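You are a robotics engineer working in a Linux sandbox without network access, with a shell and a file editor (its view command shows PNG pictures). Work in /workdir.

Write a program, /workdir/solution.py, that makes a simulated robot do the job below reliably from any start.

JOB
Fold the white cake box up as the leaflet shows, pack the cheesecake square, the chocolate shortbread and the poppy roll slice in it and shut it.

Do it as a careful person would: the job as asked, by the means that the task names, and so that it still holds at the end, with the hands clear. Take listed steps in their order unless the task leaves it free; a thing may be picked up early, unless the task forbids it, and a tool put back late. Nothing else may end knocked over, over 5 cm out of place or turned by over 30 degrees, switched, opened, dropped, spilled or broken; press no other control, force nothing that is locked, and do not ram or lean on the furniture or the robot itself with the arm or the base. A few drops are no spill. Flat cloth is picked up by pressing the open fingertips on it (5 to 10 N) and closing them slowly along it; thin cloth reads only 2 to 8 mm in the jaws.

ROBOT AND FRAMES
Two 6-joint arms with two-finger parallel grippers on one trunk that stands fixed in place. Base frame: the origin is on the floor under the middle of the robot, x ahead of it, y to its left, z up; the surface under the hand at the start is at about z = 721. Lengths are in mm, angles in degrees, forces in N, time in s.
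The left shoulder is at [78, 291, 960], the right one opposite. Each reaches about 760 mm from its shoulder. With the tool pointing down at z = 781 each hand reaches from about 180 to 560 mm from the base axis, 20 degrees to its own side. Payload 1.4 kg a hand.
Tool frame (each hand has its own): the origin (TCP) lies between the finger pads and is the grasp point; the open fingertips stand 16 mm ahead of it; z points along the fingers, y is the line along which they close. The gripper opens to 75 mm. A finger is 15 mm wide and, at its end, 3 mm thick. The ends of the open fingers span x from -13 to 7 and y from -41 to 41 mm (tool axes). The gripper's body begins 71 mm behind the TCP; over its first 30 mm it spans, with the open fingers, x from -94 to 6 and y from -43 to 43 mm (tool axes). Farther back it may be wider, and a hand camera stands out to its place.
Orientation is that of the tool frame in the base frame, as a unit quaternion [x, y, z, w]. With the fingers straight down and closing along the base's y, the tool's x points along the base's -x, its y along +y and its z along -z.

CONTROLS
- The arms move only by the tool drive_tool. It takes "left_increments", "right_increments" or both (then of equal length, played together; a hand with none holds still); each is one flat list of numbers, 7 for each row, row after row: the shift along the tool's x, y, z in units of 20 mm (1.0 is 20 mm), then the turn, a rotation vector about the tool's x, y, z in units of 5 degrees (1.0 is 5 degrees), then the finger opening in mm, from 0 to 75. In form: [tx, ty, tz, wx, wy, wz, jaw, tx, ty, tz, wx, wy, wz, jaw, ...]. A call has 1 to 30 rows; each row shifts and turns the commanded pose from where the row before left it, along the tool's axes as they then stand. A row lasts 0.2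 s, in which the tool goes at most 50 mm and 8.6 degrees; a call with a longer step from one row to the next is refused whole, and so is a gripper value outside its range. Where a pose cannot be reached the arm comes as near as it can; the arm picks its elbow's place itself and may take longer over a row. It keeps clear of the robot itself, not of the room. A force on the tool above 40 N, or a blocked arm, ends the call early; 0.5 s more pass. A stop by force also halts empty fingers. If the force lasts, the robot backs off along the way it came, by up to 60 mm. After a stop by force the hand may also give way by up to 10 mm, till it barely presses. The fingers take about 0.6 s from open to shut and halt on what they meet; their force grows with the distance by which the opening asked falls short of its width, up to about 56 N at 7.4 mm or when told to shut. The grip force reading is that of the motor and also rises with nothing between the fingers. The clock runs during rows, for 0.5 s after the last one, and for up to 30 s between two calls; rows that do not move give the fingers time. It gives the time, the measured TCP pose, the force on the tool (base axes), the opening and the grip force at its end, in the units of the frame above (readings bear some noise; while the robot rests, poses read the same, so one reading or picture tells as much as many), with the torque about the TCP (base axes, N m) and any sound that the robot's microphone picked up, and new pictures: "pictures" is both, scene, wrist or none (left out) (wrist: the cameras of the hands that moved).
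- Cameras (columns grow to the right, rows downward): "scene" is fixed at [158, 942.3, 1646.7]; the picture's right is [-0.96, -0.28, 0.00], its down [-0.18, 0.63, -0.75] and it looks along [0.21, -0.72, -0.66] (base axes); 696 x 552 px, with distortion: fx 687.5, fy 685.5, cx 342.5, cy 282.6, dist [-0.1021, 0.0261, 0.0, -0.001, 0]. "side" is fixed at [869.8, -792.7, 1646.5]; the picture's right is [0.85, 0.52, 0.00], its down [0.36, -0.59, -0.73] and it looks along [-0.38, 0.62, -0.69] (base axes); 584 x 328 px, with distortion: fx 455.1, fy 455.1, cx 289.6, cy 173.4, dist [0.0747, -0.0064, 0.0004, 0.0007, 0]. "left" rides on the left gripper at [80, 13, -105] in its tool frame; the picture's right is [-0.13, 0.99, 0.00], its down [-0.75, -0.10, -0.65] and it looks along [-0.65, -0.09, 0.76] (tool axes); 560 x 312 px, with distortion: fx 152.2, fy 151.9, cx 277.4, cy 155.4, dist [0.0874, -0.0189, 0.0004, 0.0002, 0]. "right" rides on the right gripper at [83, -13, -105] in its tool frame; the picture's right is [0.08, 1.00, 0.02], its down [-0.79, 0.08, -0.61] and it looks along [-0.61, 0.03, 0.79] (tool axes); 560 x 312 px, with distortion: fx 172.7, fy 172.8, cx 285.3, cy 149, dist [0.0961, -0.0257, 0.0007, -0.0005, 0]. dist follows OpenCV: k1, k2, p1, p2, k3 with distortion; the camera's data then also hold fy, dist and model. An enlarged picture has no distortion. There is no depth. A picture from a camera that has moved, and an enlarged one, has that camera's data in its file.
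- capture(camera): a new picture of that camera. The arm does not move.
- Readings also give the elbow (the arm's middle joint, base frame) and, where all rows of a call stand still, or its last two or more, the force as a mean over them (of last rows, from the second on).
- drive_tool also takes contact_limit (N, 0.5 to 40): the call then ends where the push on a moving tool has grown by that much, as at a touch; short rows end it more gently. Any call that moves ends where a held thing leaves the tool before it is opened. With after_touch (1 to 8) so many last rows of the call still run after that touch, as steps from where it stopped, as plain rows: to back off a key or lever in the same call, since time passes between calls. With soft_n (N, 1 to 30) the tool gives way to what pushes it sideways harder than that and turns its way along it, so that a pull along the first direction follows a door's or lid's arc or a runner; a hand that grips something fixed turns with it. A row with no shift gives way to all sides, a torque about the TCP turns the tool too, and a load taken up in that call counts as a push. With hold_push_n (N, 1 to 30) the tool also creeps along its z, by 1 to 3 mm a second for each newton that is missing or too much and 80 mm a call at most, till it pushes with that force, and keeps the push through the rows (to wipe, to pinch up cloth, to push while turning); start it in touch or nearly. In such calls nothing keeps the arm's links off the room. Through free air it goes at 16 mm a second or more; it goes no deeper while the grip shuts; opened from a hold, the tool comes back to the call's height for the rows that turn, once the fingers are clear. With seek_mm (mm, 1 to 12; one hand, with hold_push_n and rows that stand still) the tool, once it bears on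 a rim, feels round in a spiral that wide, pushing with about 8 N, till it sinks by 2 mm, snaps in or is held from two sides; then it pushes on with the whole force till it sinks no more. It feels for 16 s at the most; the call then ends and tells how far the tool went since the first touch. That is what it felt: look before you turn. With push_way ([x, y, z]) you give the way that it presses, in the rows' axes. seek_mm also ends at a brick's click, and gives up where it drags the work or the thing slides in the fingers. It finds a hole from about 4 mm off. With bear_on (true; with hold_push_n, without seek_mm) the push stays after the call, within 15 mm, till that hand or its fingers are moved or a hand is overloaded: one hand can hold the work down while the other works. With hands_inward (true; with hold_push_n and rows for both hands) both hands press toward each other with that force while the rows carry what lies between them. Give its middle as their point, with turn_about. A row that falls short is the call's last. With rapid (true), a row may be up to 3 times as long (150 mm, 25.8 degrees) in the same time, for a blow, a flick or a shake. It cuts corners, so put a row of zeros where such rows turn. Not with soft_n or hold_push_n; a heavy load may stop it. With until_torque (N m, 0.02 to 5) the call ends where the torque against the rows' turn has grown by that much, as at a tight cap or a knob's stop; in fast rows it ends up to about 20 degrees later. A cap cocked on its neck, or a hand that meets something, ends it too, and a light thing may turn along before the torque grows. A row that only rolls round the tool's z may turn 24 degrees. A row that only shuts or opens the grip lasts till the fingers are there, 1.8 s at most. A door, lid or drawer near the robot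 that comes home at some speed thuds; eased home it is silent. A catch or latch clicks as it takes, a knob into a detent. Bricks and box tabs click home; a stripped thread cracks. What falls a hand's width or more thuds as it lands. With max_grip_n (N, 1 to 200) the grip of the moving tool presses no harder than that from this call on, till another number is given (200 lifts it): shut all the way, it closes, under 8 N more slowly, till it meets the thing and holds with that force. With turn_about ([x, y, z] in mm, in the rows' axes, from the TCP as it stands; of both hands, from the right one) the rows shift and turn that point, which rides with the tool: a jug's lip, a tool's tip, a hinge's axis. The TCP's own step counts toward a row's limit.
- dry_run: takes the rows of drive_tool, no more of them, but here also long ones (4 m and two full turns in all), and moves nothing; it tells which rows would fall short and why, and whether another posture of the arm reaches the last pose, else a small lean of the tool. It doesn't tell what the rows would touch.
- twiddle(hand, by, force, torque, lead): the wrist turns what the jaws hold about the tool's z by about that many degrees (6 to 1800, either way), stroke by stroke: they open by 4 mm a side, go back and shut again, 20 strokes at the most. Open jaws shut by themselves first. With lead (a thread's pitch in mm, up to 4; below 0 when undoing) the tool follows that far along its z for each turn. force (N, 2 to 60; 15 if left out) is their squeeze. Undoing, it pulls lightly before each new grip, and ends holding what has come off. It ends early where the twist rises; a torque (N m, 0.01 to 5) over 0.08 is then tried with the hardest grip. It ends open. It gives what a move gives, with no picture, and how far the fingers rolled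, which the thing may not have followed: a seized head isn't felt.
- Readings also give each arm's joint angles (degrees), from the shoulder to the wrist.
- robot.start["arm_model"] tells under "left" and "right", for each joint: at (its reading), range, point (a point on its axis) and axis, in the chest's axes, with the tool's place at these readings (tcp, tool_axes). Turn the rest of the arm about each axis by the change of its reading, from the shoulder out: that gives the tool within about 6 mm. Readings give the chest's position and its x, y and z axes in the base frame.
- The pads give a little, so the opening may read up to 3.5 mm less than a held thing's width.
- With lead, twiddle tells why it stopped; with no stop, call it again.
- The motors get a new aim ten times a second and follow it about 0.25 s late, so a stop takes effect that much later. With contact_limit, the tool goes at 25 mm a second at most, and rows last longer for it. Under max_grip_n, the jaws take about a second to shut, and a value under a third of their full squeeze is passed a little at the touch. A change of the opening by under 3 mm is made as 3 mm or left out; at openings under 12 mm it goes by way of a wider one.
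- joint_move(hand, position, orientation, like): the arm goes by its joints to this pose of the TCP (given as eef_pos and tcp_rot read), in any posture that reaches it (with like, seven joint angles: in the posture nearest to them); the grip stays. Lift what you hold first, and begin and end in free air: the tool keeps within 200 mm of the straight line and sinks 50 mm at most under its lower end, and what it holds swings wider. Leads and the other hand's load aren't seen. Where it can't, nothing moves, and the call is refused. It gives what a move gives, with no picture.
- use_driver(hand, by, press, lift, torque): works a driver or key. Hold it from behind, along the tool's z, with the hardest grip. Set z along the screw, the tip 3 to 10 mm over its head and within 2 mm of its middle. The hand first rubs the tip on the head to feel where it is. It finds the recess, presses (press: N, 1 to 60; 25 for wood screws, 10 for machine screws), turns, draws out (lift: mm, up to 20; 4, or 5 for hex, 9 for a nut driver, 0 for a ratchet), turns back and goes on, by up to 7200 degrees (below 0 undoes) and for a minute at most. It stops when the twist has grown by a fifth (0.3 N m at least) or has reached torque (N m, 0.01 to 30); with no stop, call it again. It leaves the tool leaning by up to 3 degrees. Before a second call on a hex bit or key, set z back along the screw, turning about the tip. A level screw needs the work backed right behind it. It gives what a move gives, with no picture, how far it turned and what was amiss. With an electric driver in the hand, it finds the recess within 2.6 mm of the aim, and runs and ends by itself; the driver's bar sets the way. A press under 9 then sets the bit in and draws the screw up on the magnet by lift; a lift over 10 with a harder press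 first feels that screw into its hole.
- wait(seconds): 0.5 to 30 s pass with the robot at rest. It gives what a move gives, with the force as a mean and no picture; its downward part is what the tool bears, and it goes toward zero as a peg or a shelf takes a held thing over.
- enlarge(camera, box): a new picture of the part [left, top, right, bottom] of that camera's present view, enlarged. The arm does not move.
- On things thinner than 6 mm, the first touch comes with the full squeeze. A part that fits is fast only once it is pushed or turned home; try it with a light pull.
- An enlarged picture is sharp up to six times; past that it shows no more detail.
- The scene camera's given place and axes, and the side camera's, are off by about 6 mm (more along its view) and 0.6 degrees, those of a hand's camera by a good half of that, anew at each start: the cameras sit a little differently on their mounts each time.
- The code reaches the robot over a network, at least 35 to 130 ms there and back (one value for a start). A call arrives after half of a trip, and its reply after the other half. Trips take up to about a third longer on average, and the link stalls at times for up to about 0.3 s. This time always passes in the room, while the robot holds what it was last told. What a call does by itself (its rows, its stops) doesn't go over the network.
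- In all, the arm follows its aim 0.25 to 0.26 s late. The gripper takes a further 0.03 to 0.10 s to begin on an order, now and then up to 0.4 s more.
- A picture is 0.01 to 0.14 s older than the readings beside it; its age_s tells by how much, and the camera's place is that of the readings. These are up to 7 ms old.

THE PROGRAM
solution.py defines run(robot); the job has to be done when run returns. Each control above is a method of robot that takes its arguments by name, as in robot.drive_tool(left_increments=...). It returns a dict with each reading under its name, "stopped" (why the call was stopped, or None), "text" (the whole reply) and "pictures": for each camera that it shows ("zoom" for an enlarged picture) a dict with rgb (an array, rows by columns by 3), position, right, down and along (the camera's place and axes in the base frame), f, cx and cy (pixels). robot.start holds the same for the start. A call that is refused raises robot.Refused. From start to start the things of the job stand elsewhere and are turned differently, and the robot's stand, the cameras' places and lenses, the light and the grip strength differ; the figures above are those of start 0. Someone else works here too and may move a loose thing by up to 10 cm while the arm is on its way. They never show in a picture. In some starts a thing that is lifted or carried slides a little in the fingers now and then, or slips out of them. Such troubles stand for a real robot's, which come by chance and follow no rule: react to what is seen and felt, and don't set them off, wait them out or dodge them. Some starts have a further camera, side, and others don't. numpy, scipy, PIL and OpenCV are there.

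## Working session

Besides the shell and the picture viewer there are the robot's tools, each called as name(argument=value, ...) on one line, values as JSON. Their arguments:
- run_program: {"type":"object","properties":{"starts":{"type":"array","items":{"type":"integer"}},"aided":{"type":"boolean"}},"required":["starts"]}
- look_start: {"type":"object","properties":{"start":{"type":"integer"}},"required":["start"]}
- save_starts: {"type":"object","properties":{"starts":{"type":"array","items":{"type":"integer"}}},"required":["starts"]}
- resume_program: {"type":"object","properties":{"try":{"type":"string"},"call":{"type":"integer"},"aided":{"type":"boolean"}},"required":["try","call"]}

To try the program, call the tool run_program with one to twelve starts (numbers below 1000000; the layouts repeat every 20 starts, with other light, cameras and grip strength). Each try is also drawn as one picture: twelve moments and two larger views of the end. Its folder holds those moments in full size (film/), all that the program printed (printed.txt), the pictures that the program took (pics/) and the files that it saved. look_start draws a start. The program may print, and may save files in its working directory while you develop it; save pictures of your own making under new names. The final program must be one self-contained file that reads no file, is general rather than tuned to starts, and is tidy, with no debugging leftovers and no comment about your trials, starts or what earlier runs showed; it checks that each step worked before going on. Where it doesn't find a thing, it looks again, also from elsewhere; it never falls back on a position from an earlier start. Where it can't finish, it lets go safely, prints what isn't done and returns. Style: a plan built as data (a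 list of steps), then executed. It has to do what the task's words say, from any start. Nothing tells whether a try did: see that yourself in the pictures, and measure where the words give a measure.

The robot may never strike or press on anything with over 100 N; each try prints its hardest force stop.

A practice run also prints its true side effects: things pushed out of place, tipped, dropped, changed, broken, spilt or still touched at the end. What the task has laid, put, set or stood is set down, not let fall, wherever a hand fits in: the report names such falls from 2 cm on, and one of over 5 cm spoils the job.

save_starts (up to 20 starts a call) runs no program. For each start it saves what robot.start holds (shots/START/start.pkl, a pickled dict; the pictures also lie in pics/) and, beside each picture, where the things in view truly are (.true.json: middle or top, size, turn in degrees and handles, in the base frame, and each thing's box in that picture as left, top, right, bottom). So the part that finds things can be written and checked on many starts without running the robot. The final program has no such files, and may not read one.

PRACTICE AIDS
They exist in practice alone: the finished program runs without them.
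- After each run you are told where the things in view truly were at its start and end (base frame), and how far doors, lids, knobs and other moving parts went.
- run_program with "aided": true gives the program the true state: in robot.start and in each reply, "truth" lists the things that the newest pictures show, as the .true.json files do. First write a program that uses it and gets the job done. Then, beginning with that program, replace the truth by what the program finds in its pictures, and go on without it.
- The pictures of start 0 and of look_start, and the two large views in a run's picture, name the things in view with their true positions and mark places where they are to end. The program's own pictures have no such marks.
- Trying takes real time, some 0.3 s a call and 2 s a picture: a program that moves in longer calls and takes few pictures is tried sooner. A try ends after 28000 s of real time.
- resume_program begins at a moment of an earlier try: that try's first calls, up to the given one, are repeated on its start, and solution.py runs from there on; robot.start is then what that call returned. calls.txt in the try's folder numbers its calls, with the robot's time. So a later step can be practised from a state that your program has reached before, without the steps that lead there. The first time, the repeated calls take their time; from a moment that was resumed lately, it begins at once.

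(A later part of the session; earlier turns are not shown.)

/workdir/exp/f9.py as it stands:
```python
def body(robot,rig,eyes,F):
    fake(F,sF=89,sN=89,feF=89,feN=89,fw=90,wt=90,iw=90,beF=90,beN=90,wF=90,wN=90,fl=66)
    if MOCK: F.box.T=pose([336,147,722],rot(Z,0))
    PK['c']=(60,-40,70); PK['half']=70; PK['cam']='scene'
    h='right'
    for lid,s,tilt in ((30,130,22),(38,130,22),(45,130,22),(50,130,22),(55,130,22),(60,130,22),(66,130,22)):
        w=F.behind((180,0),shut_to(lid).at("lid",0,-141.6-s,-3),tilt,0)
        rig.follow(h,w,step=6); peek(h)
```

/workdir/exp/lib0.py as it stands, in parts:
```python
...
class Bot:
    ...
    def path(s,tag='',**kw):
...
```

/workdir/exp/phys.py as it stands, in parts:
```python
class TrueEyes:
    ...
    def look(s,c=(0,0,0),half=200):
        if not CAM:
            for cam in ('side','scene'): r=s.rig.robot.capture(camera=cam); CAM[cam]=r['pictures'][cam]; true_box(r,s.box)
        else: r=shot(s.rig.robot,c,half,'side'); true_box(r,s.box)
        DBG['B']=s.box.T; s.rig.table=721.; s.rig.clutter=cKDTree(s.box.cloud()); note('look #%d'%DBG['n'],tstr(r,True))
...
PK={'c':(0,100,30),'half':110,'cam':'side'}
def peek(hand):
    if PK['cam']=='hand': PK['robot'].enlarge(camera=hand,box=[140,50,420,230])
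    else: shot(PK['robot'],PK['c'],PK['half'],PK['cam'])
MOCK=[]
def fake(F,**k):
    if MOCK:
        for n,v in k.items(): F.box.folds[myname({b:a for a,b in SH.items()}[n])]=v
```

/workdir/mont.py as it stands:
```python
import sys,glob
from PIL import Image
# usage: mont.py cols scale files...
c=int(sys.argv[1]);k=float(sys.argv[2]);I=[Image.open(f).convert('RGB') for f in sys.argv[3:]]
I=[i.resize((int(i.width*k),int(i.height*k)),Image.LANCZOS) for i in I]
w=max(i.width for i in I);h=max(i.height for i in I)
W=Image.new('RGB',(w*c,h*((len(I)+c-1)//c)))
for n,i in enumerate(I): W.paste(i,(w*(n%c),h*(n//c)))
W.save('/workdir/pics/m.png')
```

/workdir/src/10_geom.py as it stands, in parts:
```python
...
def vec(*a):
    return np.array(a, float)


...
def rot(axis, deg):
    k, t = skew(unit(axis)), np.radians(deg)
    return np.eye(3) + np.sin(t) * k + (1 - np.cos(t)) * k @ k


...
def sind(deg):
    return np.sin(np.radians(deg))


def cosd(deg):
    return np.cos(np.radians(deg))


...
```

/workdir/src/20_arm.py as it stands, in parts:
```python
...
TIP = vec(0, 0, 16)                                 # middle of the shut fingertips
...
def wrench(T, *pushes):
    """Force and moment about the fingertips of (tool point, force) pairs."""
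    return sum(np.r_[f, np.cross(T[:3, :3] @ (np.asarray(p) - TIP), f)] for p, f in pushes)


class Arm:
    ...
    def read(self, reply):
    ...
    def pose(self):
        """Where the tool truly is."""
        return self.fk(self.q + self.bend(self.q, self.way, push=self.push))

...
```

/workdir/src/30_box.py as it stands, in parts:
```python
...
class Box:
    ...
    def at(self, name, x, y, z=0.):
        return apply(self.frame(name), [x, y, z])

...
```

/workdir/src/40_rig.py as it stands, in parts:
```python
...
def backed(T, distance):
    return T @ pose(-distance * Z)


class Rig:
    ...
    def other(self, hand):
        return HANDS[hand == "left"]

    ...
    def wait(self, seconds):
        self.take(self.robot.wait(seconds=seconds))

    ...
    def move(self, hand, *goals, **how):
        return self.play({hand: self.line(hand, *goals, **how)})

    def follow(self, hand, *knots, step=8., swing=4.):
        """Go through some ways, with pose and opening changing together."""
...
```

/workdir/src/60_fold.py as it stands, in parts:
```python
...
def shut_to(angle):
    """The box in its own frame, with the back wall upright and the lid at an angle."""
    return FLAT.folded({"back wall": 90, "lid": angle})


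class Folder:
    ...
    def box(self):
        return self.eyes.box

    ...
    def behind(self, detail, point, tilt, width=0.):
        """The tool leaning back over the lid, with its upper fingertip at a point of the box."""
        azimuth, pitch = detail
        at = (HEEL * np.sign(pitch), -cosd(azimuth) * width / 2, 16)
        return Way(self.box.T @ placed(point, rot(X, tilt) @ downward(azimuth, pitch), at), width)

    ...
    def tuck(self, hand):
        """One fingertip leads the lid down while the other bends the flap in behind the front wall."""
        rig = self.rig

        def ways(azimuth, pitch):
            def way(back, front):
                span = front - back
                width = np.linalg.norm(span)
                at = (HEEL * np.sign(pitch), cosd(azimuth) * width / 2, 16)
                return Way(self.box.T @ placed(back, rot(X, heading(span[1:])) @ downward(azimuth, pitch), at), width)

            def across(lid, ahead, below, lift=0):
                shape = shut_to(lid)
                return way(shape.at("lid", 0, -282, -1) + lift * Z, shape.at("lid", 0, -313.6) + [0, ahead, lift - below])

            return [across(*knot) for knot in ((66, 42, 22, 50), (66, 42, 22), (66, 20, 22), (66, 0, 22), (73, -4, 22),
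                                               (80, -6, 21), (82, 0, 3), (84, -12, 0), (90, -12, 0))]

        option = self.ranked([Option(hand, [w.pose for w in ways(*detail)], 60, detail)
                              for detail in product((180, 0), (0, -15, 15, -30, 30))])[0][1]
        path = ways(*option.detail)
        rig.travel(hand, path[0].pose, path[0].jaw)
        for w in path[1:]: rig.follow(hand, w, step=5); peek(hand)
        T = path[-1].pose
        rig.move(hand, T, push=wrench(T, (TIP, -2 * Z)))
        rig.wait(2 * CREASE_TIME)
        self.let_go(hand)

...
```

```bash
cd /workdir && ./lg 20 250; sed -n '450,455p' $(./last)calls.txt | tr '\n' ';'; python3 mont.py 2 1 $(ls $(./last)pics/*zoom.png | tail -1)
```

```text
look #4 box[339,143,722]y-2t0 beF=91 sF=91 beN=92 sN=91 iw=90 wt=89 fw=90 wF=90 wN=94 
look #5 box[339,143,722]y-2t0 beF=91 sF=91 beN=92 sN=91 iw=90 wt=89 fw=90 wF=90 wN=94 
left [ 35.4 -35.2  14.6] 47.3
right [ -60.1 -483.   188.4] 44.9
[('cheesecake square', [599.0, 23.0, 734.0]), ('chocolate shortbread', [367.0, 107.0, 732.0]), ('poppy roll slice', [575.0, -102.0, 732.0])]
450 862.6 s drive_tool;451 867.4 s drive_tool;452 868.1 s drive_tool;453 868.9 s drive_tool;454 871.4 s drive_tool;455 872.2 s joint_move;
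```

View /workdir/pics/m.png

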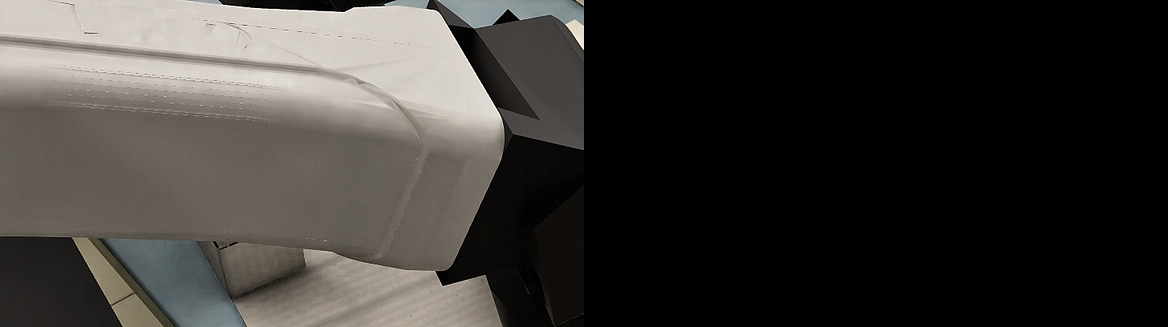

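```bash
cd /workdir && sed -i "s/^    h='right'/    h='right'\n    if F.box.T[2,3]<600: return/" exp/f9.py && ./mk f9
```

```text
(no output)
```

resume_program(try="runs/043_start12", call=502, aided=true)

```text
start 12: the program ran to its end; ended at 979 s after 18 calls; force stops 0; side effects: cake box front is still touched; cake box lid is still touched; picture: runs/046_start12/film.png
truly, at the start (base frame, mm): white cake box middle [369.0, 17.0, 722.0], turned 175.0 degrees; cheesecake square middle [599.0, 23.0, 734.0], turned -178.0 degrees; white cake box inside top [369.0, 16.0, 723.0], turned 175.0 degrees; chocolate shortbread middle [590.0, 114.0, 732.0], turned -84.0 degrees; poppy roll slice middle [575.0, -102.0, 732.0], turned -52.0 degrees; white cake box front wall middle [379.0, 132.0, 722.0], turned to -0.0 degrees (shut 90.0, open 0.0); white cake box wall top middle [381.0, 161.0, 722.0], turned to -0.0 degrees (shut 90.0, open 0.0); white cake box lid middle [350.0, -210.0, 722.0], turned to 0.0 degrees (shut 90.0, open 0.0); white cake box inner wall middle [384.0, 188.0, 722.0], turned to -0.0 degrees (shut 90.0, open 0.0); white cake box back wall middle [359.0, -98.0, 722.0], turned to -0.0 degrees (shut 90.0, open 0.0); white cake box right front ear middle [268.0, 142.0, 722.0], turned to -0.0 degrees (shut 90.0, open 0.0); white cake box left lid wing middle [452.0, -222.0, 722.0], turned to 0.0 degrees (shut 90.0, open 0.0); white cake box right lid wing middle [247.0, -205.0, 722.0], turned to 0.0 degrees (shut 90.0, open 0.0); white cake box left front ear middle [490.0, 124.0, 722.0], turned to -0.0 degrees (shut 90.0, open 0.0); white cake box left back ear middle [471.0, -107.0, 722.0], turned to 0.0 degrees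 (shut 90.0, open 0.0); white cake box right back ear middle [248.0, -88.0, 722.0], turned to 0.0 degrees (shut 90.0, open 0.0)
truly, at the end (base frame, mm): white cake box middle [335.0, 147.0, 722.0], turned 177.0 degrees; cheesecake square middle [301.0, 112.0, 734.0], turned 178.0 degrees; white cake box inside top [335.0, 146.0, 723.0], turned 177.0 degrees; chocolate shortbread middle [364.0, 111.0, 732.0], turned -93.0 degrees; poppy roll slice middle [335.0, 179.0, 732.0], turned 57.0 degrees; white cake box front wall middle [340.0, 237.0, 748.0], turned to 89.5 degrees (shut 90.0, open 0.0); white cake box inner wall middle [339.0, 232.0, 748.0], turned to 90.4 degrees (shut 90.0, open 0.0); white cake box wall top middle [340.0, 234.0, 774.0], turned to 88.8 degrees (shut 90.0, open 0.0); white cake box lid middle [335.0, 134.0, 813.0], turned to 62.1 degrees (shut 90.0, open 0.0); white cake box right front ear middle [283.0, 237.0, 747.0], turned to 89.6 degrees (shut 90.0, open 0.0); white cake box lid flap middle [339.0, 228.0, 839.0], turned to 66.2 degrees (shut 90.0, open 0.0); white cake box left lid wing middle [418.0, 143.0, 797.0], turned to 89.5 degrees (shut 90.0, open 0.0); white cake box right lid wing middle [254.0, 151.0, 797.0], turned to 93.5 degrees (shut 90.0, open 0.0); white cake box left side middle [421.0, 143.0, 748.0], turned to 90.9 degrees (shut 90.0, open 0.0); white cake box right side middle [250.0, 151.0, 748.0], turned to 90.9 degrees (shut 90.0, open 0.0); white cake box back wall middle [331.0, 58.0, 748.0], turned to 90.5 degrees (shut 90.0, open 0.0)
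truly, parts that move: white cake box front wall turns from 90 (shut) to 0 (open) degrees: -0 at the start, -0 to 90.3 on the way, 89.5 at the end; white cake box wall top turns from 90 (shut) to 0 (open) degrees: -0 at the start, -0 to 89.6 on the way, 88.8 at the end; white cake box lid turns from 90 (shut) to 0 (open) degrees: 0 at the start, 0 to 62.1 on the way, 62.1 at the end; white cake box inner wall turns from 90 (shut) to 0 (open) degrees: -0 at the start, -0 to 91.5 on the way, 90.4 at the end; white cake box back wall turns from 90 (shut) to 0 (open) degrees: -0 at the start, -0 to 90.5 on the way, 90.5 at the end; white cake box right front ear turns from 90 (shut) to 0 (open) degrees: -0 at the start, -0 to 89.6 on the way, 89.6 at the end; white cake box left lid wing turns from 90 (shut) to 0 (open) degrees: 0 at the start, 0 to 89.6 on the way, 89.5 at the end; white cake box right lid wing turns from 90 (shut) to 0 (open) degrees: 0 at the start, 0 to 93.6 on the way, 93.5 at the end
```

```bash
cd /workdir && ./lg 20 150; python3 mont.py 4 0.5 $(ls $(./last)pics/*zoom.png | tail -7)
```

```text
look #4 box[335,147,722]y-3t0 fw=90 iw=90 wt=89 fl=66 lid=11 wF=90 wN=94 sN=91 sF=91 bw=90 beN=92 BW=90
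  #5 r[1 -31 167] e[1 -4 1] w0.0 g37 lid=27 beF=91 BW=91 
  #7 r[1 -16 157] e[1 -4 1] w0.0 g37 lid=35 BW=90 
  #9 r[3 -2 147] e[3 -3 1] w0.0 g37 lid=42  
  #11 r[3 6 140] e[3 -2 2] w0.0 g37 lid=47  
  #13 r[2 14 131] e[2 -2 2] w0.0 g37 lid=52  
  #15 r[2 19 123] e[2 -2 3] w0.0 g37 lid=56  
  #17 r[2 26 111] e[2 -2 3] w0.0 g38 lid=62  
```

View /workdir/pics/m.png

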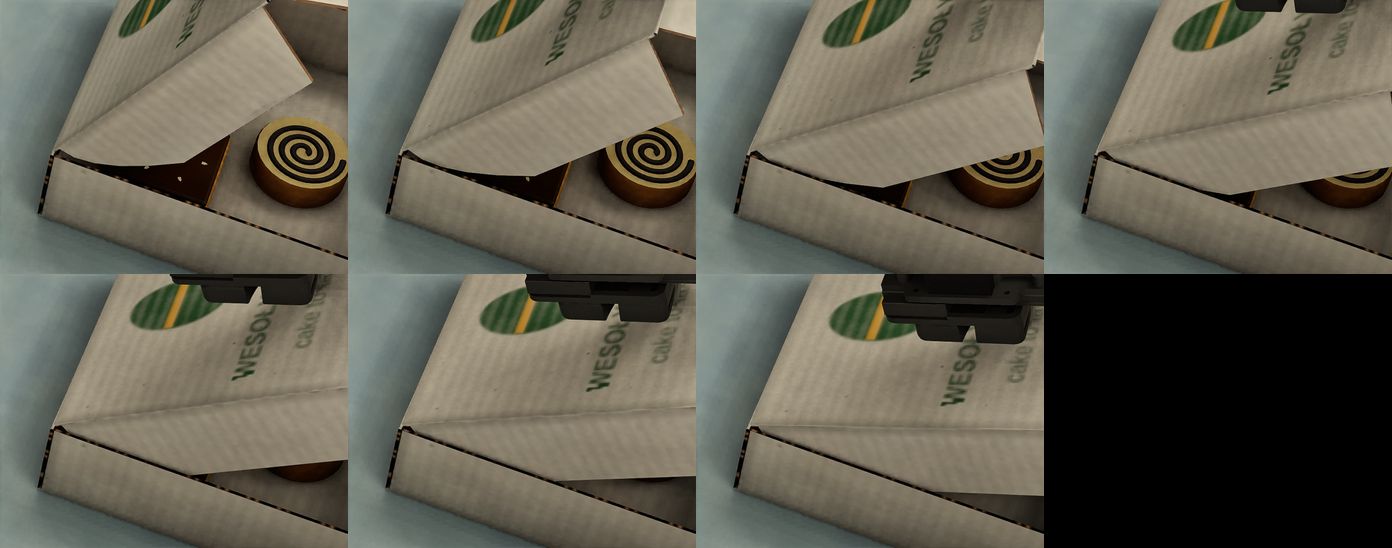

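```bash
cd /workdir
cat > exp/f9.py <<'E'
def body(robot,rig,eyes,F):
    fake(F,sF=89,sN=89,feF=89,feN=89,fw=90,wt=90,iw=90,beF=90,beN=90,wF=90,wN=90,fl=66)
    if MOCK: F.box.T=pose([336,147,722],rot(Z,0))
    PK['c']=(60,10,60); PK['half']=100; PK['cam']='scene'
    h='right'
    if F.box.T[2,3]<600: return
    for lid,s,tilt in ((22,130,22),(34,110,27),(46,90,33),(56,78,39),(68,70,44)):
        w=F.behind((180,0),shut_to(lid).at("lid",0,-141.6-s,-1),tilt,0)
        w=w._replace(push=wrench(w.pose,(TIP,90/s*F.box.T[:3,:3]@vec(0,cosd(lid),-sind(lid)))))
        rig.follow(h,w,step=8)
    peek(h)
    rig.move('left',backed(rig.arms['left'].goal,70)); eyes.look()
    F.tuck('left'); peek(h)
    rig.move(h,backed(rig.arms[h].goal,60)); peek(h); rig.wait(20); eyes.look((0,0,40),120)
E
./mk f9
```

```text
(no output)
```

resume_program(try="runs/043_start12", call=502, aided=true)

```text
start 12: the program ran to its end; ended at 1031 s after 38 calls; force stops 0; side effects: cake box flap is still touched; picture: runs/047_start12/film.png
truly, at the start (base frame, mm): white cake box middle [369.0, 17.0, 722.0], turned 175.0 degrees; cheesecake square middle [599.0, 23.0, 734.0], turned -178.0 degrees; white cake box inside top [369.0, 16.0, 723.0], turned 175.0 degrees; chocolate shortbread middle [590.0, 114.0, 732.0], turned -84.0 degrees; poppy roll slice middle [575.0, -102.0, 732.0], turned -52.0 degrees; white cake box front wall middle [379.0, 132.0, 722.0], turned to -0.0 degrees (shut 90.0, open 0.0); white cake box wall top middle [381.0, 161.0, 722.0], turned to -0.0 degrees (shut 90.0, open 0.0); white cake box lid middle [350.0, -210.0, 722.0], turned to 0.0 degrees (shut 90.0, open 0.0); white cake box inner wall middle [384.0, 188.0, 722.0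], turned to -0.0 degrees (shut 90.0, open 0.0); white cake box back wall middle [359.0, -98.0, 722.0], turned to -0.0 degrees (shut 90.0, open 0.0); white cake box right front ear middle [268.0, 142.0, 722.0], turned to -0.0 degrees (shut 90.0, open 0.0); white cake box left lid wing middle [452.0, -222.0, 722.0], turned to 0.0 degrees (shut 90.0, open 0.0); white cake box right lid wing middle [247.0, -205.0, 722.0], turned to 0.0 degrees (shut 90.0, open 0.0); white cake box left front ear middle [490.0, 124.0, 722.0], turned to -0.0 degrees (shut 90.0, open 0.0); white cake box left back ear middle [471.0, -107.0, 722.0], turned to 0.0 degrees (shut 90.0, open 0.0); white cake box right back ear middle [248.0, -88.0, 722.0], turned to 0.0 degrees (shut 90.0, open 0.0)
truly, at the end (base frame, mm): white cake box middle [336.0, 130.0, 722.0], turned 178.0 degrees; cheesecake square middle [301.0, 102.0, 734.0], turned 178.0 degrees; white cake box inside top [336.0, 129.0, 723.0], turned 178.0 degrees; chocolate shortbread middle [364.0, 100.0, 732.0], turned -92.0 degrees; poppy roll slice middle [335.0, 167.0, 732.0], turned 57.0 degrees; white cake box lid flap middle [339.0, 213.0, 840.0], turned to 43.0 degrees (shut 90.0, open 0.0); white cake box lid middle [335.0, 115.0, 810.0], turned to 69.2 degrees (shut 90.0, open 0.0); white cake box wall top middle [339.0, 218.0, 774.0], turned to 90.4 degrees (shut 90.0, open 0.0); white cake box back wall middle [332.0, 39.0, 748.0], turned to 85.6 degrees (shut 90.0, open 0.0); white cake box right lid wing middle [254.0, 130.0, 793.0], turned to 93.2 degrees (shut 90.0, open 0.0); white cake box inner wall middle [339.0, 215.0, 748.0], turned to 88.8 degrees (shut 90.0, open 0.0); white cake box front wall middle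 [339.0, 220.0, 748.0], turned to 89.5 degrees (shut 90.0, open 0.0); white cake box left lid wing middle [418.0, 124.0, 793.0], turned to 89.4 degrees (shut 90.0, open 0.0); white cake box right back ear middle [274.0, 45.0, 747.0], turned to 89.7 degrees (shut 90.0, open 0.0); white cake box left back ear middle [390.0, 41.0, 747.0], turned to 89.9 degrees (shut 90.0, open 0.0); white cake box right front ear middle [283.0, 220.0, 747.0], turned to 89.6 degrees (shut 90.0, open 0.0)
truly, parts that move: white cake box front wall turns from 90 (shut) to 0 (open) degrees: -0 at the start, -0 to 89.6 on the way, 89.5 at the end; white cake box wall top turns from 90 (shut) to 0 (open) degrees: -0 at the start, -0 to 90.4 on the way, 90.4 at the end; white cake box lid turns from 90 (shut) to 0 (open) degrees: 0 at the start, 0 to 88.2 on the way, 69.2 at the end; white cake box inner wall turns from 90 (shut) to 0 (open) degrees: -0 at the start, -0 to 90.4 on the way, 88.8 at the end; white cake box back wall turns from 90 (shut) to 0 (open) degrees: -0 at the start, -0 to 90.5 on the way, 85.6 at the end; white cake box right front ear turns from 90 (shut) to 0 (open) degrees: -0 at the start, -0 to 89.6 on the way, 89.6 at the end; white cake box left lid wing turns from 90 (shut) to 0 (open) degrees: 0 at the start, 0 to 89.5 on the way, 89.4 at the end; white cake box right lid wing turns from 90 (shut) to 0 (open) degrees: 0 at the start, 0 to 93.5 on the way, 93.2 at the end
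```

```bash
cd /workdir && ./lg 30 150; python3 mont.py 4 0.45 $(ls $(./last)pics/*zoom.png | tail -11)
```

```text
look #4 box[335,147,722]y-3t0 fw=90 iw=90 wt=89 fl=66 feN=90 lid=11 wF=90 wN=94 sN=91 sF=91 bw=90 BW=90
  #5 r[-0 -40 175] e[-0 2 2] w0.0 g37 lid=22  
  #6 r[2 -26 148] e[2 3 4] w0.0 g37 lid=34  
  #7 r[-1 -23 116] e[-1 2 1] w0.0 g37 lid=46 beN=92 beF=91 BW=91 
  #8 r[-1 -22 101] e[-1 3 4] w0.0 g37 lid=54 BW=90 
  #9 r[-1 -24 80] e[-1 1 1] w0.0 g37 lid=67  
  #11 l[-5 146 60] e[-2 -1 -3] w0.0 g40 feF=90  
look #12 box[335,147,722]y-3t0 lid=67 wt=89 fl=66 fw=90 iw=90 bw=90 wN=94 wF=90 feN=90 beN=92 beF=91 BW=90
  #13 l[0 74 154] e[0 0 -1] w72.4  
  #14 l[0 73 107] e[0 -1 2] w72.4  
  #16 l[-0 64 106] e[-0 1 1] w50.6 fl=68  
  #18 l[-0 57 104] e[-0 5 -1] w31.5 g1 lid=72 fl=94 bw=86 BW=86 
  #20 l[1 59 88] e[1 1 0] w31.5 box[335,141,722]y-3t0 lid=78 fl=88 bw=87 wN=93 beN=90  
  #22 l[2 54 80] e[2 -7 11] w31.2 g3 box[336,130,722]y-2t0 fl=82 lid=79 wt=90 iw=89 BW=87 
  #24 l[-0 65 75] e[-0 0 2] w30.6 lid=82 fl=67 bw=90 wF=89 BW=91 
  #26 l[-0 61 70] e[-0 1 2] w19.8 lid=84 fl=66  
  #28 l[-0 59 56] e[-0 -1 4] w19.6 fl=24 lid=88 BW=90 
  #30 l[-0 59 56] e[-0 -1 4] w19.6  
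  #32 l[-0 59 56] e[-0 -1 4] w19.8 fl=22  
  #33 l[-1 60 126] e[-1 -1 -2] w19.8 lid=76 fl=42 bw=86 beF=90 BW=86 
  #35 r[-1 -64 119] e[-1 3 -3] w0.0 g37 fl=43 lid=69  
look #38 box[336,130,722]y-2t0 fl=43 lid=69 wt=90 bw=86 wN=93 iw=89 fw=90 wF=89 beN=90 beF=90 feN=90 BW=86
```

View /workdir/pics/m.png

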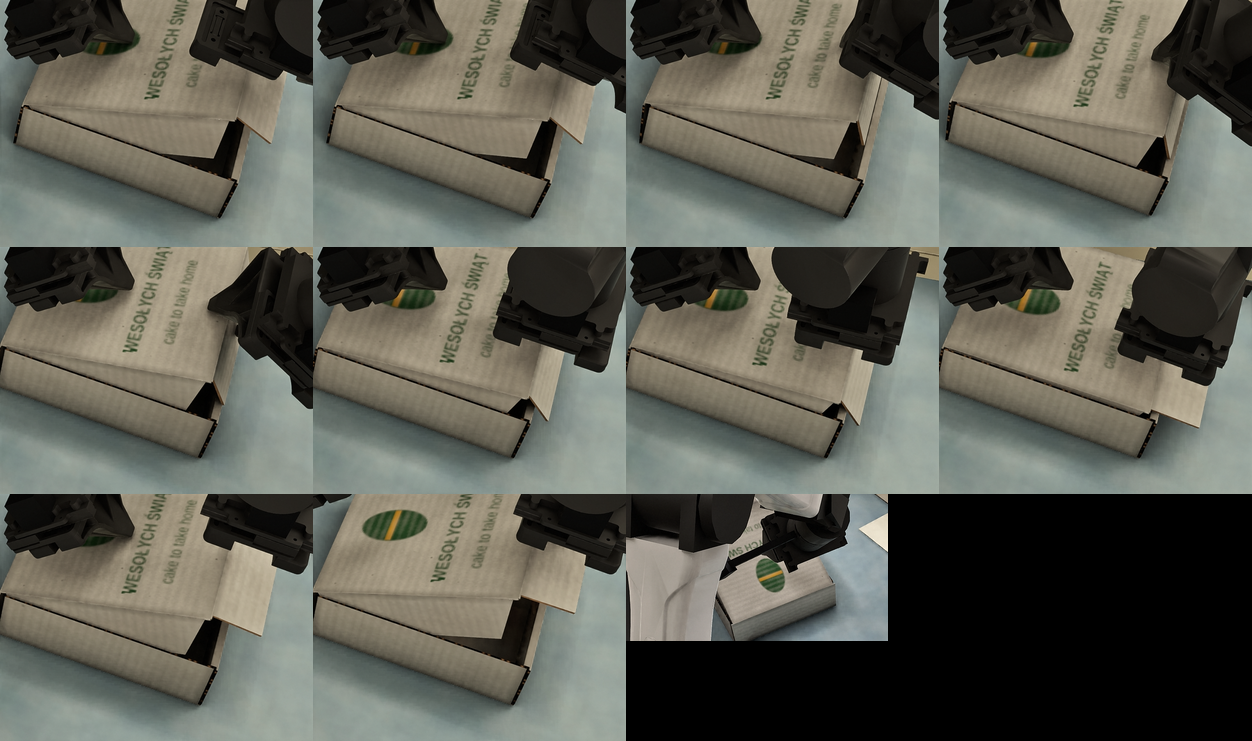

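```bash
cd /workdir && python3 - <<'E'
s=open('src/60_fold.py').read()
s=s.replace('''((66, 42, 22, 50), (66, 42, 22), (66, 20, 22), (66, 0, 22), (73, -4, 22),
                                               (80, -6, 21), (82, 0, 3), (84, -12, 0), (90, -12, 0))]''','''((66, 42, 22, 50), (66, 42, 22), (69, 25, 22), (69, -7, 22),
                                               (80, -8, 21), (82, 2, 5), (84, -10, 0), (90, -10, 0))]''')
s=s.replace('''        for w in path[1:]: rig.follow(hand, w, step=5); peek(hand)
''','''        rig.follow(hand, *path[1:3], step=8)
        rear = rig.other(hand)
        rig.follow(rear, *(self.behind((180, 0), p, 44) for p in ([0, -35, 98], [0, -108, 70], [0, -105, 40], [0, -92, 40])))
        peek(hand)
        for i in (3, 4): path[i] = path[i]._replace(push=wrench(path[i].pose, (TIP, -1.5 * self.box.T[:3, 1])))
        for w in path[3:]: rig.follow(hand, w, step=5); peek(hand)
''')
open('src/60_fold.py','w').write(s)
E
./mk f9
```

```text
(no output)
```

resume_program(try="runs/043_start12", call=502, aided=true)

```text
start 12: the program ran to its end; ended at 1033 s after 35 calls; force stops 0; side effects: none; picture: runs/048_start12/film.png
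truly, at the start (base frame, mm): white cake box middle [369.0, 17.0, 722.0], turned 175.0 degrees; cheesecake square middle [599.0, 23.0, 734.0], turned -178.0 degrees; white cake box inside top [369.0, 16.0, 723.0], turned 175.0 degrees; chocolate shortbread middle [590.0, 114.0, 732.0], turned -84.0 degrees; poppy roll slice middle [575.0, -102.0, 732.0], turned -52.0 degrees; white cake box front wall middle [379.0, 132.0, 722.0], turned to -0.0 degrees (shut 90.0, open 0.0); white cake box wall top middle [381.0, 161.0, 722.0], turned to -0.0 degrees (shut 90.0, open 0.0); white cake box lid middle [350.0, -210.0, 722.0], turned to 0.0 degrees (shut 90.0, open 0.0); white cake box inner wall middle [384.0, 188.0, 722.0], turned to -0.0 degrees (shut 90.0, open 0.0); white cake box back wall middle [359.0, -98.0, 722.0], turned to -0.0 degrees (shut 90.0, open 0.0); white cake box right front ear middle [268.0, 142.0, 722.0], turned to -0.0 degrees (shut 90.0, open 0.0); white cake box left lid wing middle [452.0, -222.0, 722.0], turned to 0.0 degrees (shut 90.0, open 0.0); white cake box right lid wing middle [247.0, -205.0, 722.0], turned to 0.0 degrees (shut 90.0, open 0.0); white cake box left front ear middle [490.0, 124.0, 722.0], turned to -0.0 degrees (shut 90.0, open 0.0); white cake box left back ear middle [471.0, -107.0, 722.0], turned to 0.0 degrees (shut 90.0, open 0.0); white cake box right back ear middle [248.0, -88.0, 722.0], turned to 0.0 degrees (shut 90.0, open 0.0)
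truly, at the end (base frame, mm): white cake box middle [335.0, 146.0, 722.0], turned 178.0 degrees; cheesecake square middle [301.0, 111.0, 734.0], turned 178.0 degrees; white cake box inside top [334.0, 145.0, 723.0], turned 178.0 degrees; chocolate shortbread middle [363.0, 111.0, 732.0], turned -92.0 degrees; poppy roll slice middle [334.0, 178.0, 732.0], turned 58.0 degrees; white cake box back wall middle [331.0, 56.0, 748.0], turned to 87.8 degrees (shut 90.0, open 0.0); white cake box wall top middle [338.0, 234.0, 774.0], turned to 88.8 degrees (shut 90.0, open 0.0); white cake box left back ear middle [389.0, 57.0, 747.0], turned to 89.5 degrees (shut 90.0, open 0.0); white cake box right back ear middle [273.0, 61.0, 747.0], turned to 89.5 degrees (shut 90.0, open 0.0); white cake box lid middle [334.0, 141.0, 772.0], turned to 93.3 degrees (shut 90.0, open 0.0); white cake box lid flap middle [338.0, 228.0, 748.0], turned to 86.6 degrees (shut 90.0, open 0.0); white cake box inner wall middle [338.0, 231.0, 748.0], turned to 90.4 degrees (shut 90.0, open 0.0); white cake box front wall middle [338.0, 236.0, 748.0], turned to 89.5 degrees (shut 90.0, open 0.0); white cake box right front ear middle [282.0, 236.0, 747.0], turned to 89.6 degrees (shut 90.0, open 0.0); white cake box left lid wing middle [417.0, 141.0, 751.0], turned to 89.5 degrees (shut 90.0, open 0.0); white cake box right lid wing middle [253.0, 147.0, 751.0], turned to 93.2 degrees (shut 90.0, open 0.0)
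truly, parts that move: white cake box front wall turns from 90 (shut) to 0 (open) degrees: -0 at the start, -0 to 89.5 on the way, 89.5 at the end; white cake box wall top turns from 90 (shut) to 0 (open) degrees: -0 at the start, -0 to 88.8 on the way, 88.8 at the end; white cake box lid turns from 90 (shut) to 0 (open) degrees: 0 at the start, 0 to 93.3 on the way, 93.3 at the end; white cake box inner wall turns from 90 (shut) to 0 (open) degrees: -0 at the start, -0 to 90.4 on the way, 90.4 at the end; white cake box back wall turns from 90 (shut) to 0 (open) degrees: -0 at the start, -0 to 90.5 on the way, 87.8 at the end; white cake box right front ear turns from 90 (shut) to 0 (open) degrees: -0 at the start, -0 to 89.6 on the way, 89.6 at the end; white cake box left lid wing turns from 90 (shut) to 0 (open) degrees: 0 at the start, 0 to 89.5 on the way, 89.5 at the end; white cake box right lid wing turns from 90 (shut) to 0 (open) degrees: 0 at the start, 0 to 93.5 on the way, 93.2 at the end
```

```bash
cd /workdir && ./lg 14 150; python3 mont.py 4 0.45 $(ls $(./last)pics/*zoom.png | tail -9 | head -8)
```

```text
look #12 box[335,147,722]y-3t0 lid=67 wt=89 fl=66 fw=90 iw=90 bw=90 wN=94 wF=90 feN=90 beN=92 beF=91 BW=90
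  #13 l[-0 74 153] e[-0 0 -2] w72.4  
  #14 l[-1 68 98] e[-1 -1 1] w56.5 fl=67 lid=68 BW=91 
  #15 r[-0 -93 42] e[-0 -1 2] w0.0 g37  
  #17 l[-1 57 97] e[-1 4 -0] w25.7 g2 fl=119 bw=87 lid=74 BW=87 
  #19 l[-2 61 69] e[-2 1 -0] w28.8 g1 box[334,147,722]y-2t0 fl=118 beF=90 beN=90 lid=83 wN=93 BW=88 
  #21 l[-1 65 71] e[-1 -1 -0] w32.1 box[335,147,722]y-2t0 fl=92 lid=85 BW=87 
  #23 l[-2 63 69] e[-2 2 0] w21.6 box[335,146,722]y-2t0 fl=91 lid=87 BW=88 
  #25 l[-1 61 53] e[-1 -1 1] w21.6 bw=88 fl=88 lid=92  
  #27 l[-1 61 50] e[-1 -0 -2] w21.6 fl=87 lid=93  
  #29 l[-1 61 51] e[-1 -1 -2] w21.6  
  #30 l[-1 61 124] e[-1 -0 -3] w21.6  
  #32 r[-0 -131 82] e[-0 3 -2] w0.0 g37  
look #35 box[335,146,722]y-2t0 bw=88 wt=89 beF=90 beN=90 lid=93 fl=87 iw=90 fw=90 feN=90 wF=90 wN=93 BW=88
```

View /workdir/pics/m.png

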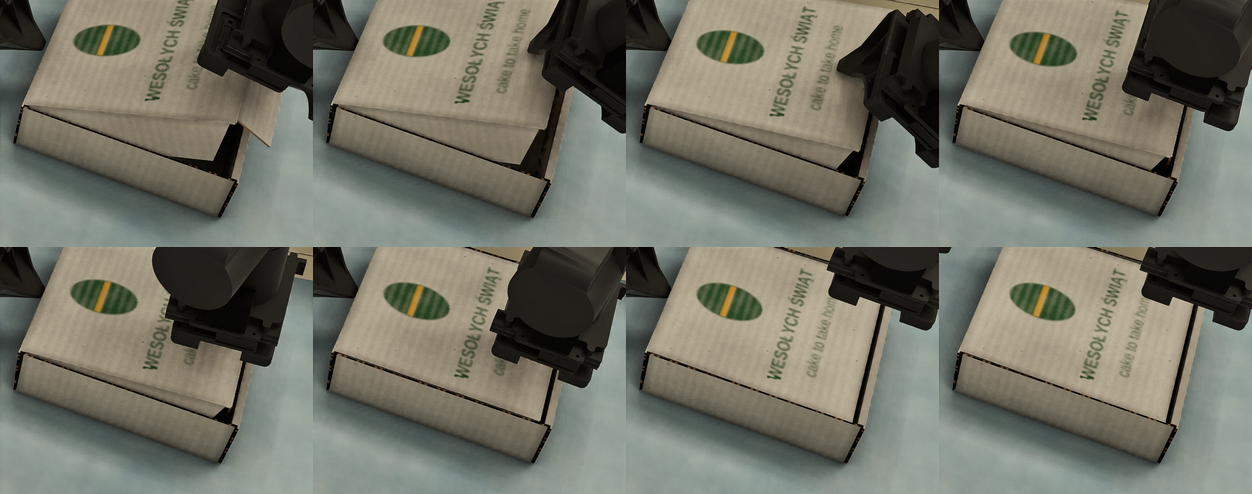

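```bash
cd /workdir
cp -r src old/src_048; cat exp/vis0.py | tail -75; cat cal2.py; cat off.py; cat topmap.py | head -40
```

```text
HALF=0.8
def _panels():
    P={}
    def sym(h): return [(u,v) for u,v in h]+[(-u,v) for u,v in h[::-1]]
    P['base']=(None,None,None,sym([(86,-89.6),(86,89.6)]))
    P['fw']=('base',(0,89.6),(1,0),sym([(86.8,89.6),(86.8,141.7)]))
    P['wt']=('fw',(0,141.7),(1,0),sym([(83.7,141.7),(83.7,146.4)]))
    P['iw']=('wt',(0,146.4),(1,0),sym([(83.6,146.4),(80.8,196.6),(66,196.6),(64,198.6),(31.5,198.6),(29.5,196.6)]))
    P['bw']=('base',(0,-89.6),(-1,0),sym([(86,-141.6),(86,-89.6)]))
    P['lid']=('bw',(0,-141.6),(-1,0),sym([(82.7,-313.6),(82.7,-141.6)]))
    P['fl']=('lid',(0,-313.6),(-1,0),sym([(66.7,-358.6),(78.5,-313.6)]))
    for n,g in (('L',1),('R',-1)):
        m=lambda h:[(g*u,v) for u,v in h][::g]
        P['s'+n]=('base',(86*g,0),(0,-g),m([(86,-87.1),(138,-87.1),(138,87.2),(86,87.2)]))
        P['fe'+n]=('s'+n,(0,87.2),(1,0),m([(88,87.2),(136.5,87.2),(136.5,127),(126.7,146.6),(88,146.6)]))
        P['be'+n]=('s'+n,(0,-87.1),(-1,0),m([(88,-144),(126.7,-144),(136.5,-124.4),(136.5,-87.1),(88,-87.1)]))
        P['w'+n]=('lid',(82.6*g,0),(0,-g),m([(82.6,-309),(127.5,-292),(127.5,-196),(119,-178),(110,-164.5),(100.5,-154.5),(91.5,-148.5),(82.6,-146.8)]))
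    return P
PANELS=_panels()
def outline(step=6):
    pts=[];nrm=[]
    polys=[np.float32(p[3]) for p in PANELS.values()]
    for poly in polys:
        for a,c in zip(poly,np.roll(poly,-1,0)):
            L=np.linalg.norm(c-a); t=(c-a)/L; n=np.array([t[1],-t[0]]); k=int(L/step)
            for i in range(k):
                p=a+t*L*(i+.5)/k
                if all(cv2.pointPolygonTest(o,tuple(map(float,p+3*n)),False)<0 for o in polys): pts.append([*p,HALF]);nrm.append([*n,0])
    return np.array(pts),np.array(nrm)
class View:
    def __init__(s,P):
        s.rgb=P['rgb']; s.T=pose(P['position'],Rot.from_matrix(np.array([P['right'],P['down'],P['along']]).T).as_matrix())
        s.f=np.array([P['f'],P.get('fy',P['f'])]); s.c=np.array([P['cx'],P['cy']]); s.d=np.array(P.get('dist',np.zeros(5)),float)
        s.img=cv2.GaussianBlur(s.rgb.astype(np.float32),(0,0),0.7)
    def project(s,X,T=None):
        T=s.T if T is None else T
        q=(X-T[:3,3])@T[:3,:3]; z=np.maximum(q[:,2],1); x=q[:,0]/z; y=q[:,1]/z; r2=x*x+y*y; k=s.d
        ok=(q[:,2]>15)&(r2<3.2); r2=np.minimum(r2,3.2)
        g=1+k[0]*r2+k[1]*r2*r2
        p=np.c_[x*g+2*k[2]*x*y+k[3]*(r2+2*x*x),y*g+k[2]*(r2+2*y*y)+2*k[3]*x*y]*s.f+s.c
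        h,w=s.rgb.shape[:2]
        return p,ok&(p[:,0]>3)&(p[:,1]>3)&(p[:,0]<w-4)&(p[:,1]<h-4)
    def sample(s,p):
        return cv2.remap(s.img,p[...,0].astype(np.float32),p[...,1].astype(np.float32),cv2.INTER_LINEAR,borderMode=cv2.BORDER_REPLICATE)
def twist(x,c):
    R=Rot.from_rotvec(np.radians(x[3:])).as_matrix(); return pose(c-R@c+x[:3],R)
def fitcam(V,B,c,T0=None):
    """correction of camera pose (about point c) so that flat blank at B fits"""
    T0=V.T if T0 is None else T0
    P,N=outline(4); X=P@B[:3,:3].T+B[:3,3]; Tn=np.cross([0,0,1],N)@B[:3,:3].T; Nn=N@B[:3,:3].T
    x=np.zeros(6); sig=np.array([6,6,6,4,4,4.])
    for rng,sc in ((30,12),(24,8),(16,5),(10,3),(6,1.5),(4,.8),(3,.5),(3,.5)):
        T=twist(x,c)@T0; p,ok=V.project(X,T); t=V.project(X+Tn,T)[0]-p; t/=np.linalg.norm(t,axis=1)[:,None]+1e-9; n=np.c_[t[:,1],-t[:,0]]
        n*=np.sign(((V.project(X+Nn,T)[0]-p)*n).sum(1))[:,None]
        o=np.arange(-rng-3,rng+3.1,.5); I=V.sample(p[:,None]+o[None,:,None]*n[:,None])
        F=I[...,0]*1.0; G=F[:,:-4]-F[:,4:]; G=G[:,4:-4]; oo=o[6:-6]
        ins=I[:,:-12]; out=I[:,12:]
        good=(ins.min(2)>90)&(ins.max(2)<1.5*ins.min(2))&(out.mean(2)>60)&(out[...,2]/(out[...,0]+1)>1.08*ins[...,2]/(ins[...,0]+1))
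        S=np.minimum(G,25)*good*np.exp(-.5*(oo/rng)**2); S[:,1:-1]*=(G[:,1:-1]>=G[:,2:])&(G[:,1:-1]>=G[:,:-2]); S[:,[0,-1]]=0
        j=np.clip(S.argmax(1),1,len(oo)-2); i=np.arange(len(j)); ok&=S.max(1)>6
        a,b_,c_=G[i,j-1],G[i,j],G[i,j+1]; d=oo[j]+.25*(a-c_)/np.minimum(a-2*b_+c_,-1e-3)
        tg=(p+d[:,None]*n)[ok]; n=n[ok]
        if ok.sum()<20: return None
        f=lambda x:((V.project(X[ok],twist(x,c)@T0)[0]-tg)*n).sum(1)
        for it in range(4):
            r=f(x); J=np.array([(f(x+e*1e-3)-r)/1e-3 for e in np.eye(6)]).T
            w=1/(1+(r/sc)**2)**2/sc**2; H=J.T@(J*w[:,None])+np.diag(1/sig**2)
            x=x-np.linalg.solve(H,J.T@(w*r)+x/sig**2)
    return x,H,(abs(r)<1).sum(),np.median(abs(r)),twist(x,c)@T0
import sys
exec(open('exp/lib0.py').read()+open('exp/vis0.py').read())
np.set_printoptions(precision=2)
def adj(R,p,c):
    A=np.zeros((6,6)); A[:3,:3]=R; A[3:,3:]=R; A[:3,3:]=-skew(c-p)@R*np.pi/180; return A
for d in ('007_start0','007_start12'):
  S,rec=pickle.load(open(f'runs/{d}/d.pkl','rb')); B=boxT(S); out=pickle.load(open(f'runs/{d}/cal.pkl','rb'))
  for h in HANDS:
    K=Kin(S,h); rows=[]
    for q,cmd,M,Tc,T,x,H in out[h][:29]:
        _,J=K.fk(q,True); A=K.lastA; P=K.lastP; J=J.copy(); J[:3]*=np.pi/180; c=M[:3,3]
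        ms=[(1,(P[1]+P[2])/2,1.3),(2,(P[2]+P[3])/2,0.9),(3,(P[3]+P[4])/2,.46),(4,P[5],.35),(5,(M@[-40,0,-90,1])[:3],.6)]
        tau=np.array([sum(m*np.cross(p-P[i],[0,0,-9.81e-3])@A[i] for k,p,m in ms if k>=i) for i in range(6)])
        dq=K.ik(cmd,q)[0]-q
        blocks={'cam':(adj(M[:3,:3],Tc[:3,3],c),[3,3,3,.4,.4,.4]),'off':(J,[2]*6),'box':(adj(np.eye(3),B[:3,3],c),[.5,.5,.5,.02,.02,.3]),
          'base':(adj(np.eye(3),P[0],c),[3,3,3,.5,.5,.5]),'grav':(J*tau,[.2,.2,.2,1,1,1]),'back':(J*np.tanh(dq*400),[.3]*6),'gsign':(J*np.tanh(tau*10),[.3]*6),'scale':(J*(q-K.q0),[1]*6),
          'len':(np.r_[np.c_[unit(P[2]-P[1]),unit(P[3]-P[2])],np.zeros((3,2))],[2,2]),
          'harm':(np.c_[J*np.sin(q),J*np.cos(q)],[1]*12),'harm2':(np.c_[J*np.sin(2*q),J*np.cos(2*q)],[.5]*12)}
        C=np.linalg.inv(H)+np.diag([.2,.2,.2,.05,.05,.05])**2
        rows.append((blocks,x,np.linalg.cholesky(np.linalg.inv(C)).T))
    for use in ('','base','grav','back','gsign','scale','len','harm','harm2','grav back gsign','scale grav back gsign','harm grav back gsign','base grav back gsign scale len harm harm2'):
        names=['cam','off','box']+use.split()
        sig=np.hstack([rows[0][0][n][1] for n in names]); As=[np.hstack([b[n][0] for n in names]) for b,_,_ in rows]
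        def sol(idx):
            A=np.vstack([rows[i][2]@As[i] for i in idx]); y=np.hstack([rows[i][2]@rows[i][1] for i in idx])
            return np.linalg.solve(A.T@A+np.diag(1/sig**2),A.T@y)
        n=len(rows); E=np.array([rows[i][1]-As[i]@sol([j for j in range(n) if j!=i]) for i in range(n)])
        chi=np.mean([np.sum((rows[i][2]@E[i])**2) for i in range(n)])/6
        print(d[4:],h,use.ljust(24),'%.1f'%chi,np.sqrt((E**2).mean(0)))
        if use=='scale grav back gsign':
            p=sol(range(n)); keep={nm:p[6*i:6*i+6] for i,nm in enumerate(names)}
    print(keep)
import glob,pickle,sys
def note(*a): pass
exec(''.join(open(f).read() for f in sorted(glob.glob('/workdir/src/*.py'))))
np.set_printoptions(precision=1,suppress=True,linewidth=200)
def start(n): return pickle.load(open(f'/workdir/shots/{n}/start.pkl','rb'))
exec(open('exp/lib0.py').read()+open('exp/vis0.py').read())
import json
s=0.4; tiles=[]
for st in range(20):
    S=pickle.load(open(f'shots/{st}/start.pkl','rb'))
    import glob
    z=[t for f in glob.glob(f'shots/{st}/pics/*true.json') for t in json.load(open(f))['things'] if t['name']=='white cake box'][0]['centre'][2]
    W,H=int(1000*s),int(760*s)
    px,py=np.meshgrid(np.arange(W),np.arange(H)); Xw=np.c_[(780-py/s).ravel(),(520-px/s).ravel(),np.full(W*H,z)]
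    out=np.zeros((H,W,3),np.float32)
    for c in ('right','left','side','scene'):
        V=View(S['pictures'][c]); p,ok=V.project(Xw); I=V.sample(p.reshape(H,W,2)); m=ok.reshape(H,W)&((I.mean(2)>60)|(out.sum(2)==0))
        if c in('side','scene'): out[m]=I[m]
    out=out.astype(np.uint8).copy(); P=lambda x,y:(int((520-y)*s),int((780-x)*s))
    for y in (300,-300): cv2.circle(out,P(60,y),int(495*s),(255,0,0),1)
    cv2.line(out,P(130,500),P(130,-500),(0,255,0),1); cv2.drawMarker(out,P(300,0),(255,0,0),0,8)
    cv2.putText(out,str(st),(5,20),0,.7,(255,255,0),2); tiles.append(out)
cv2.imwrite('pics/layouts.png',np.vstack([np.hstack(tiles[i:i+5]) for i in range(0,20,5)])[...,::-1])
```

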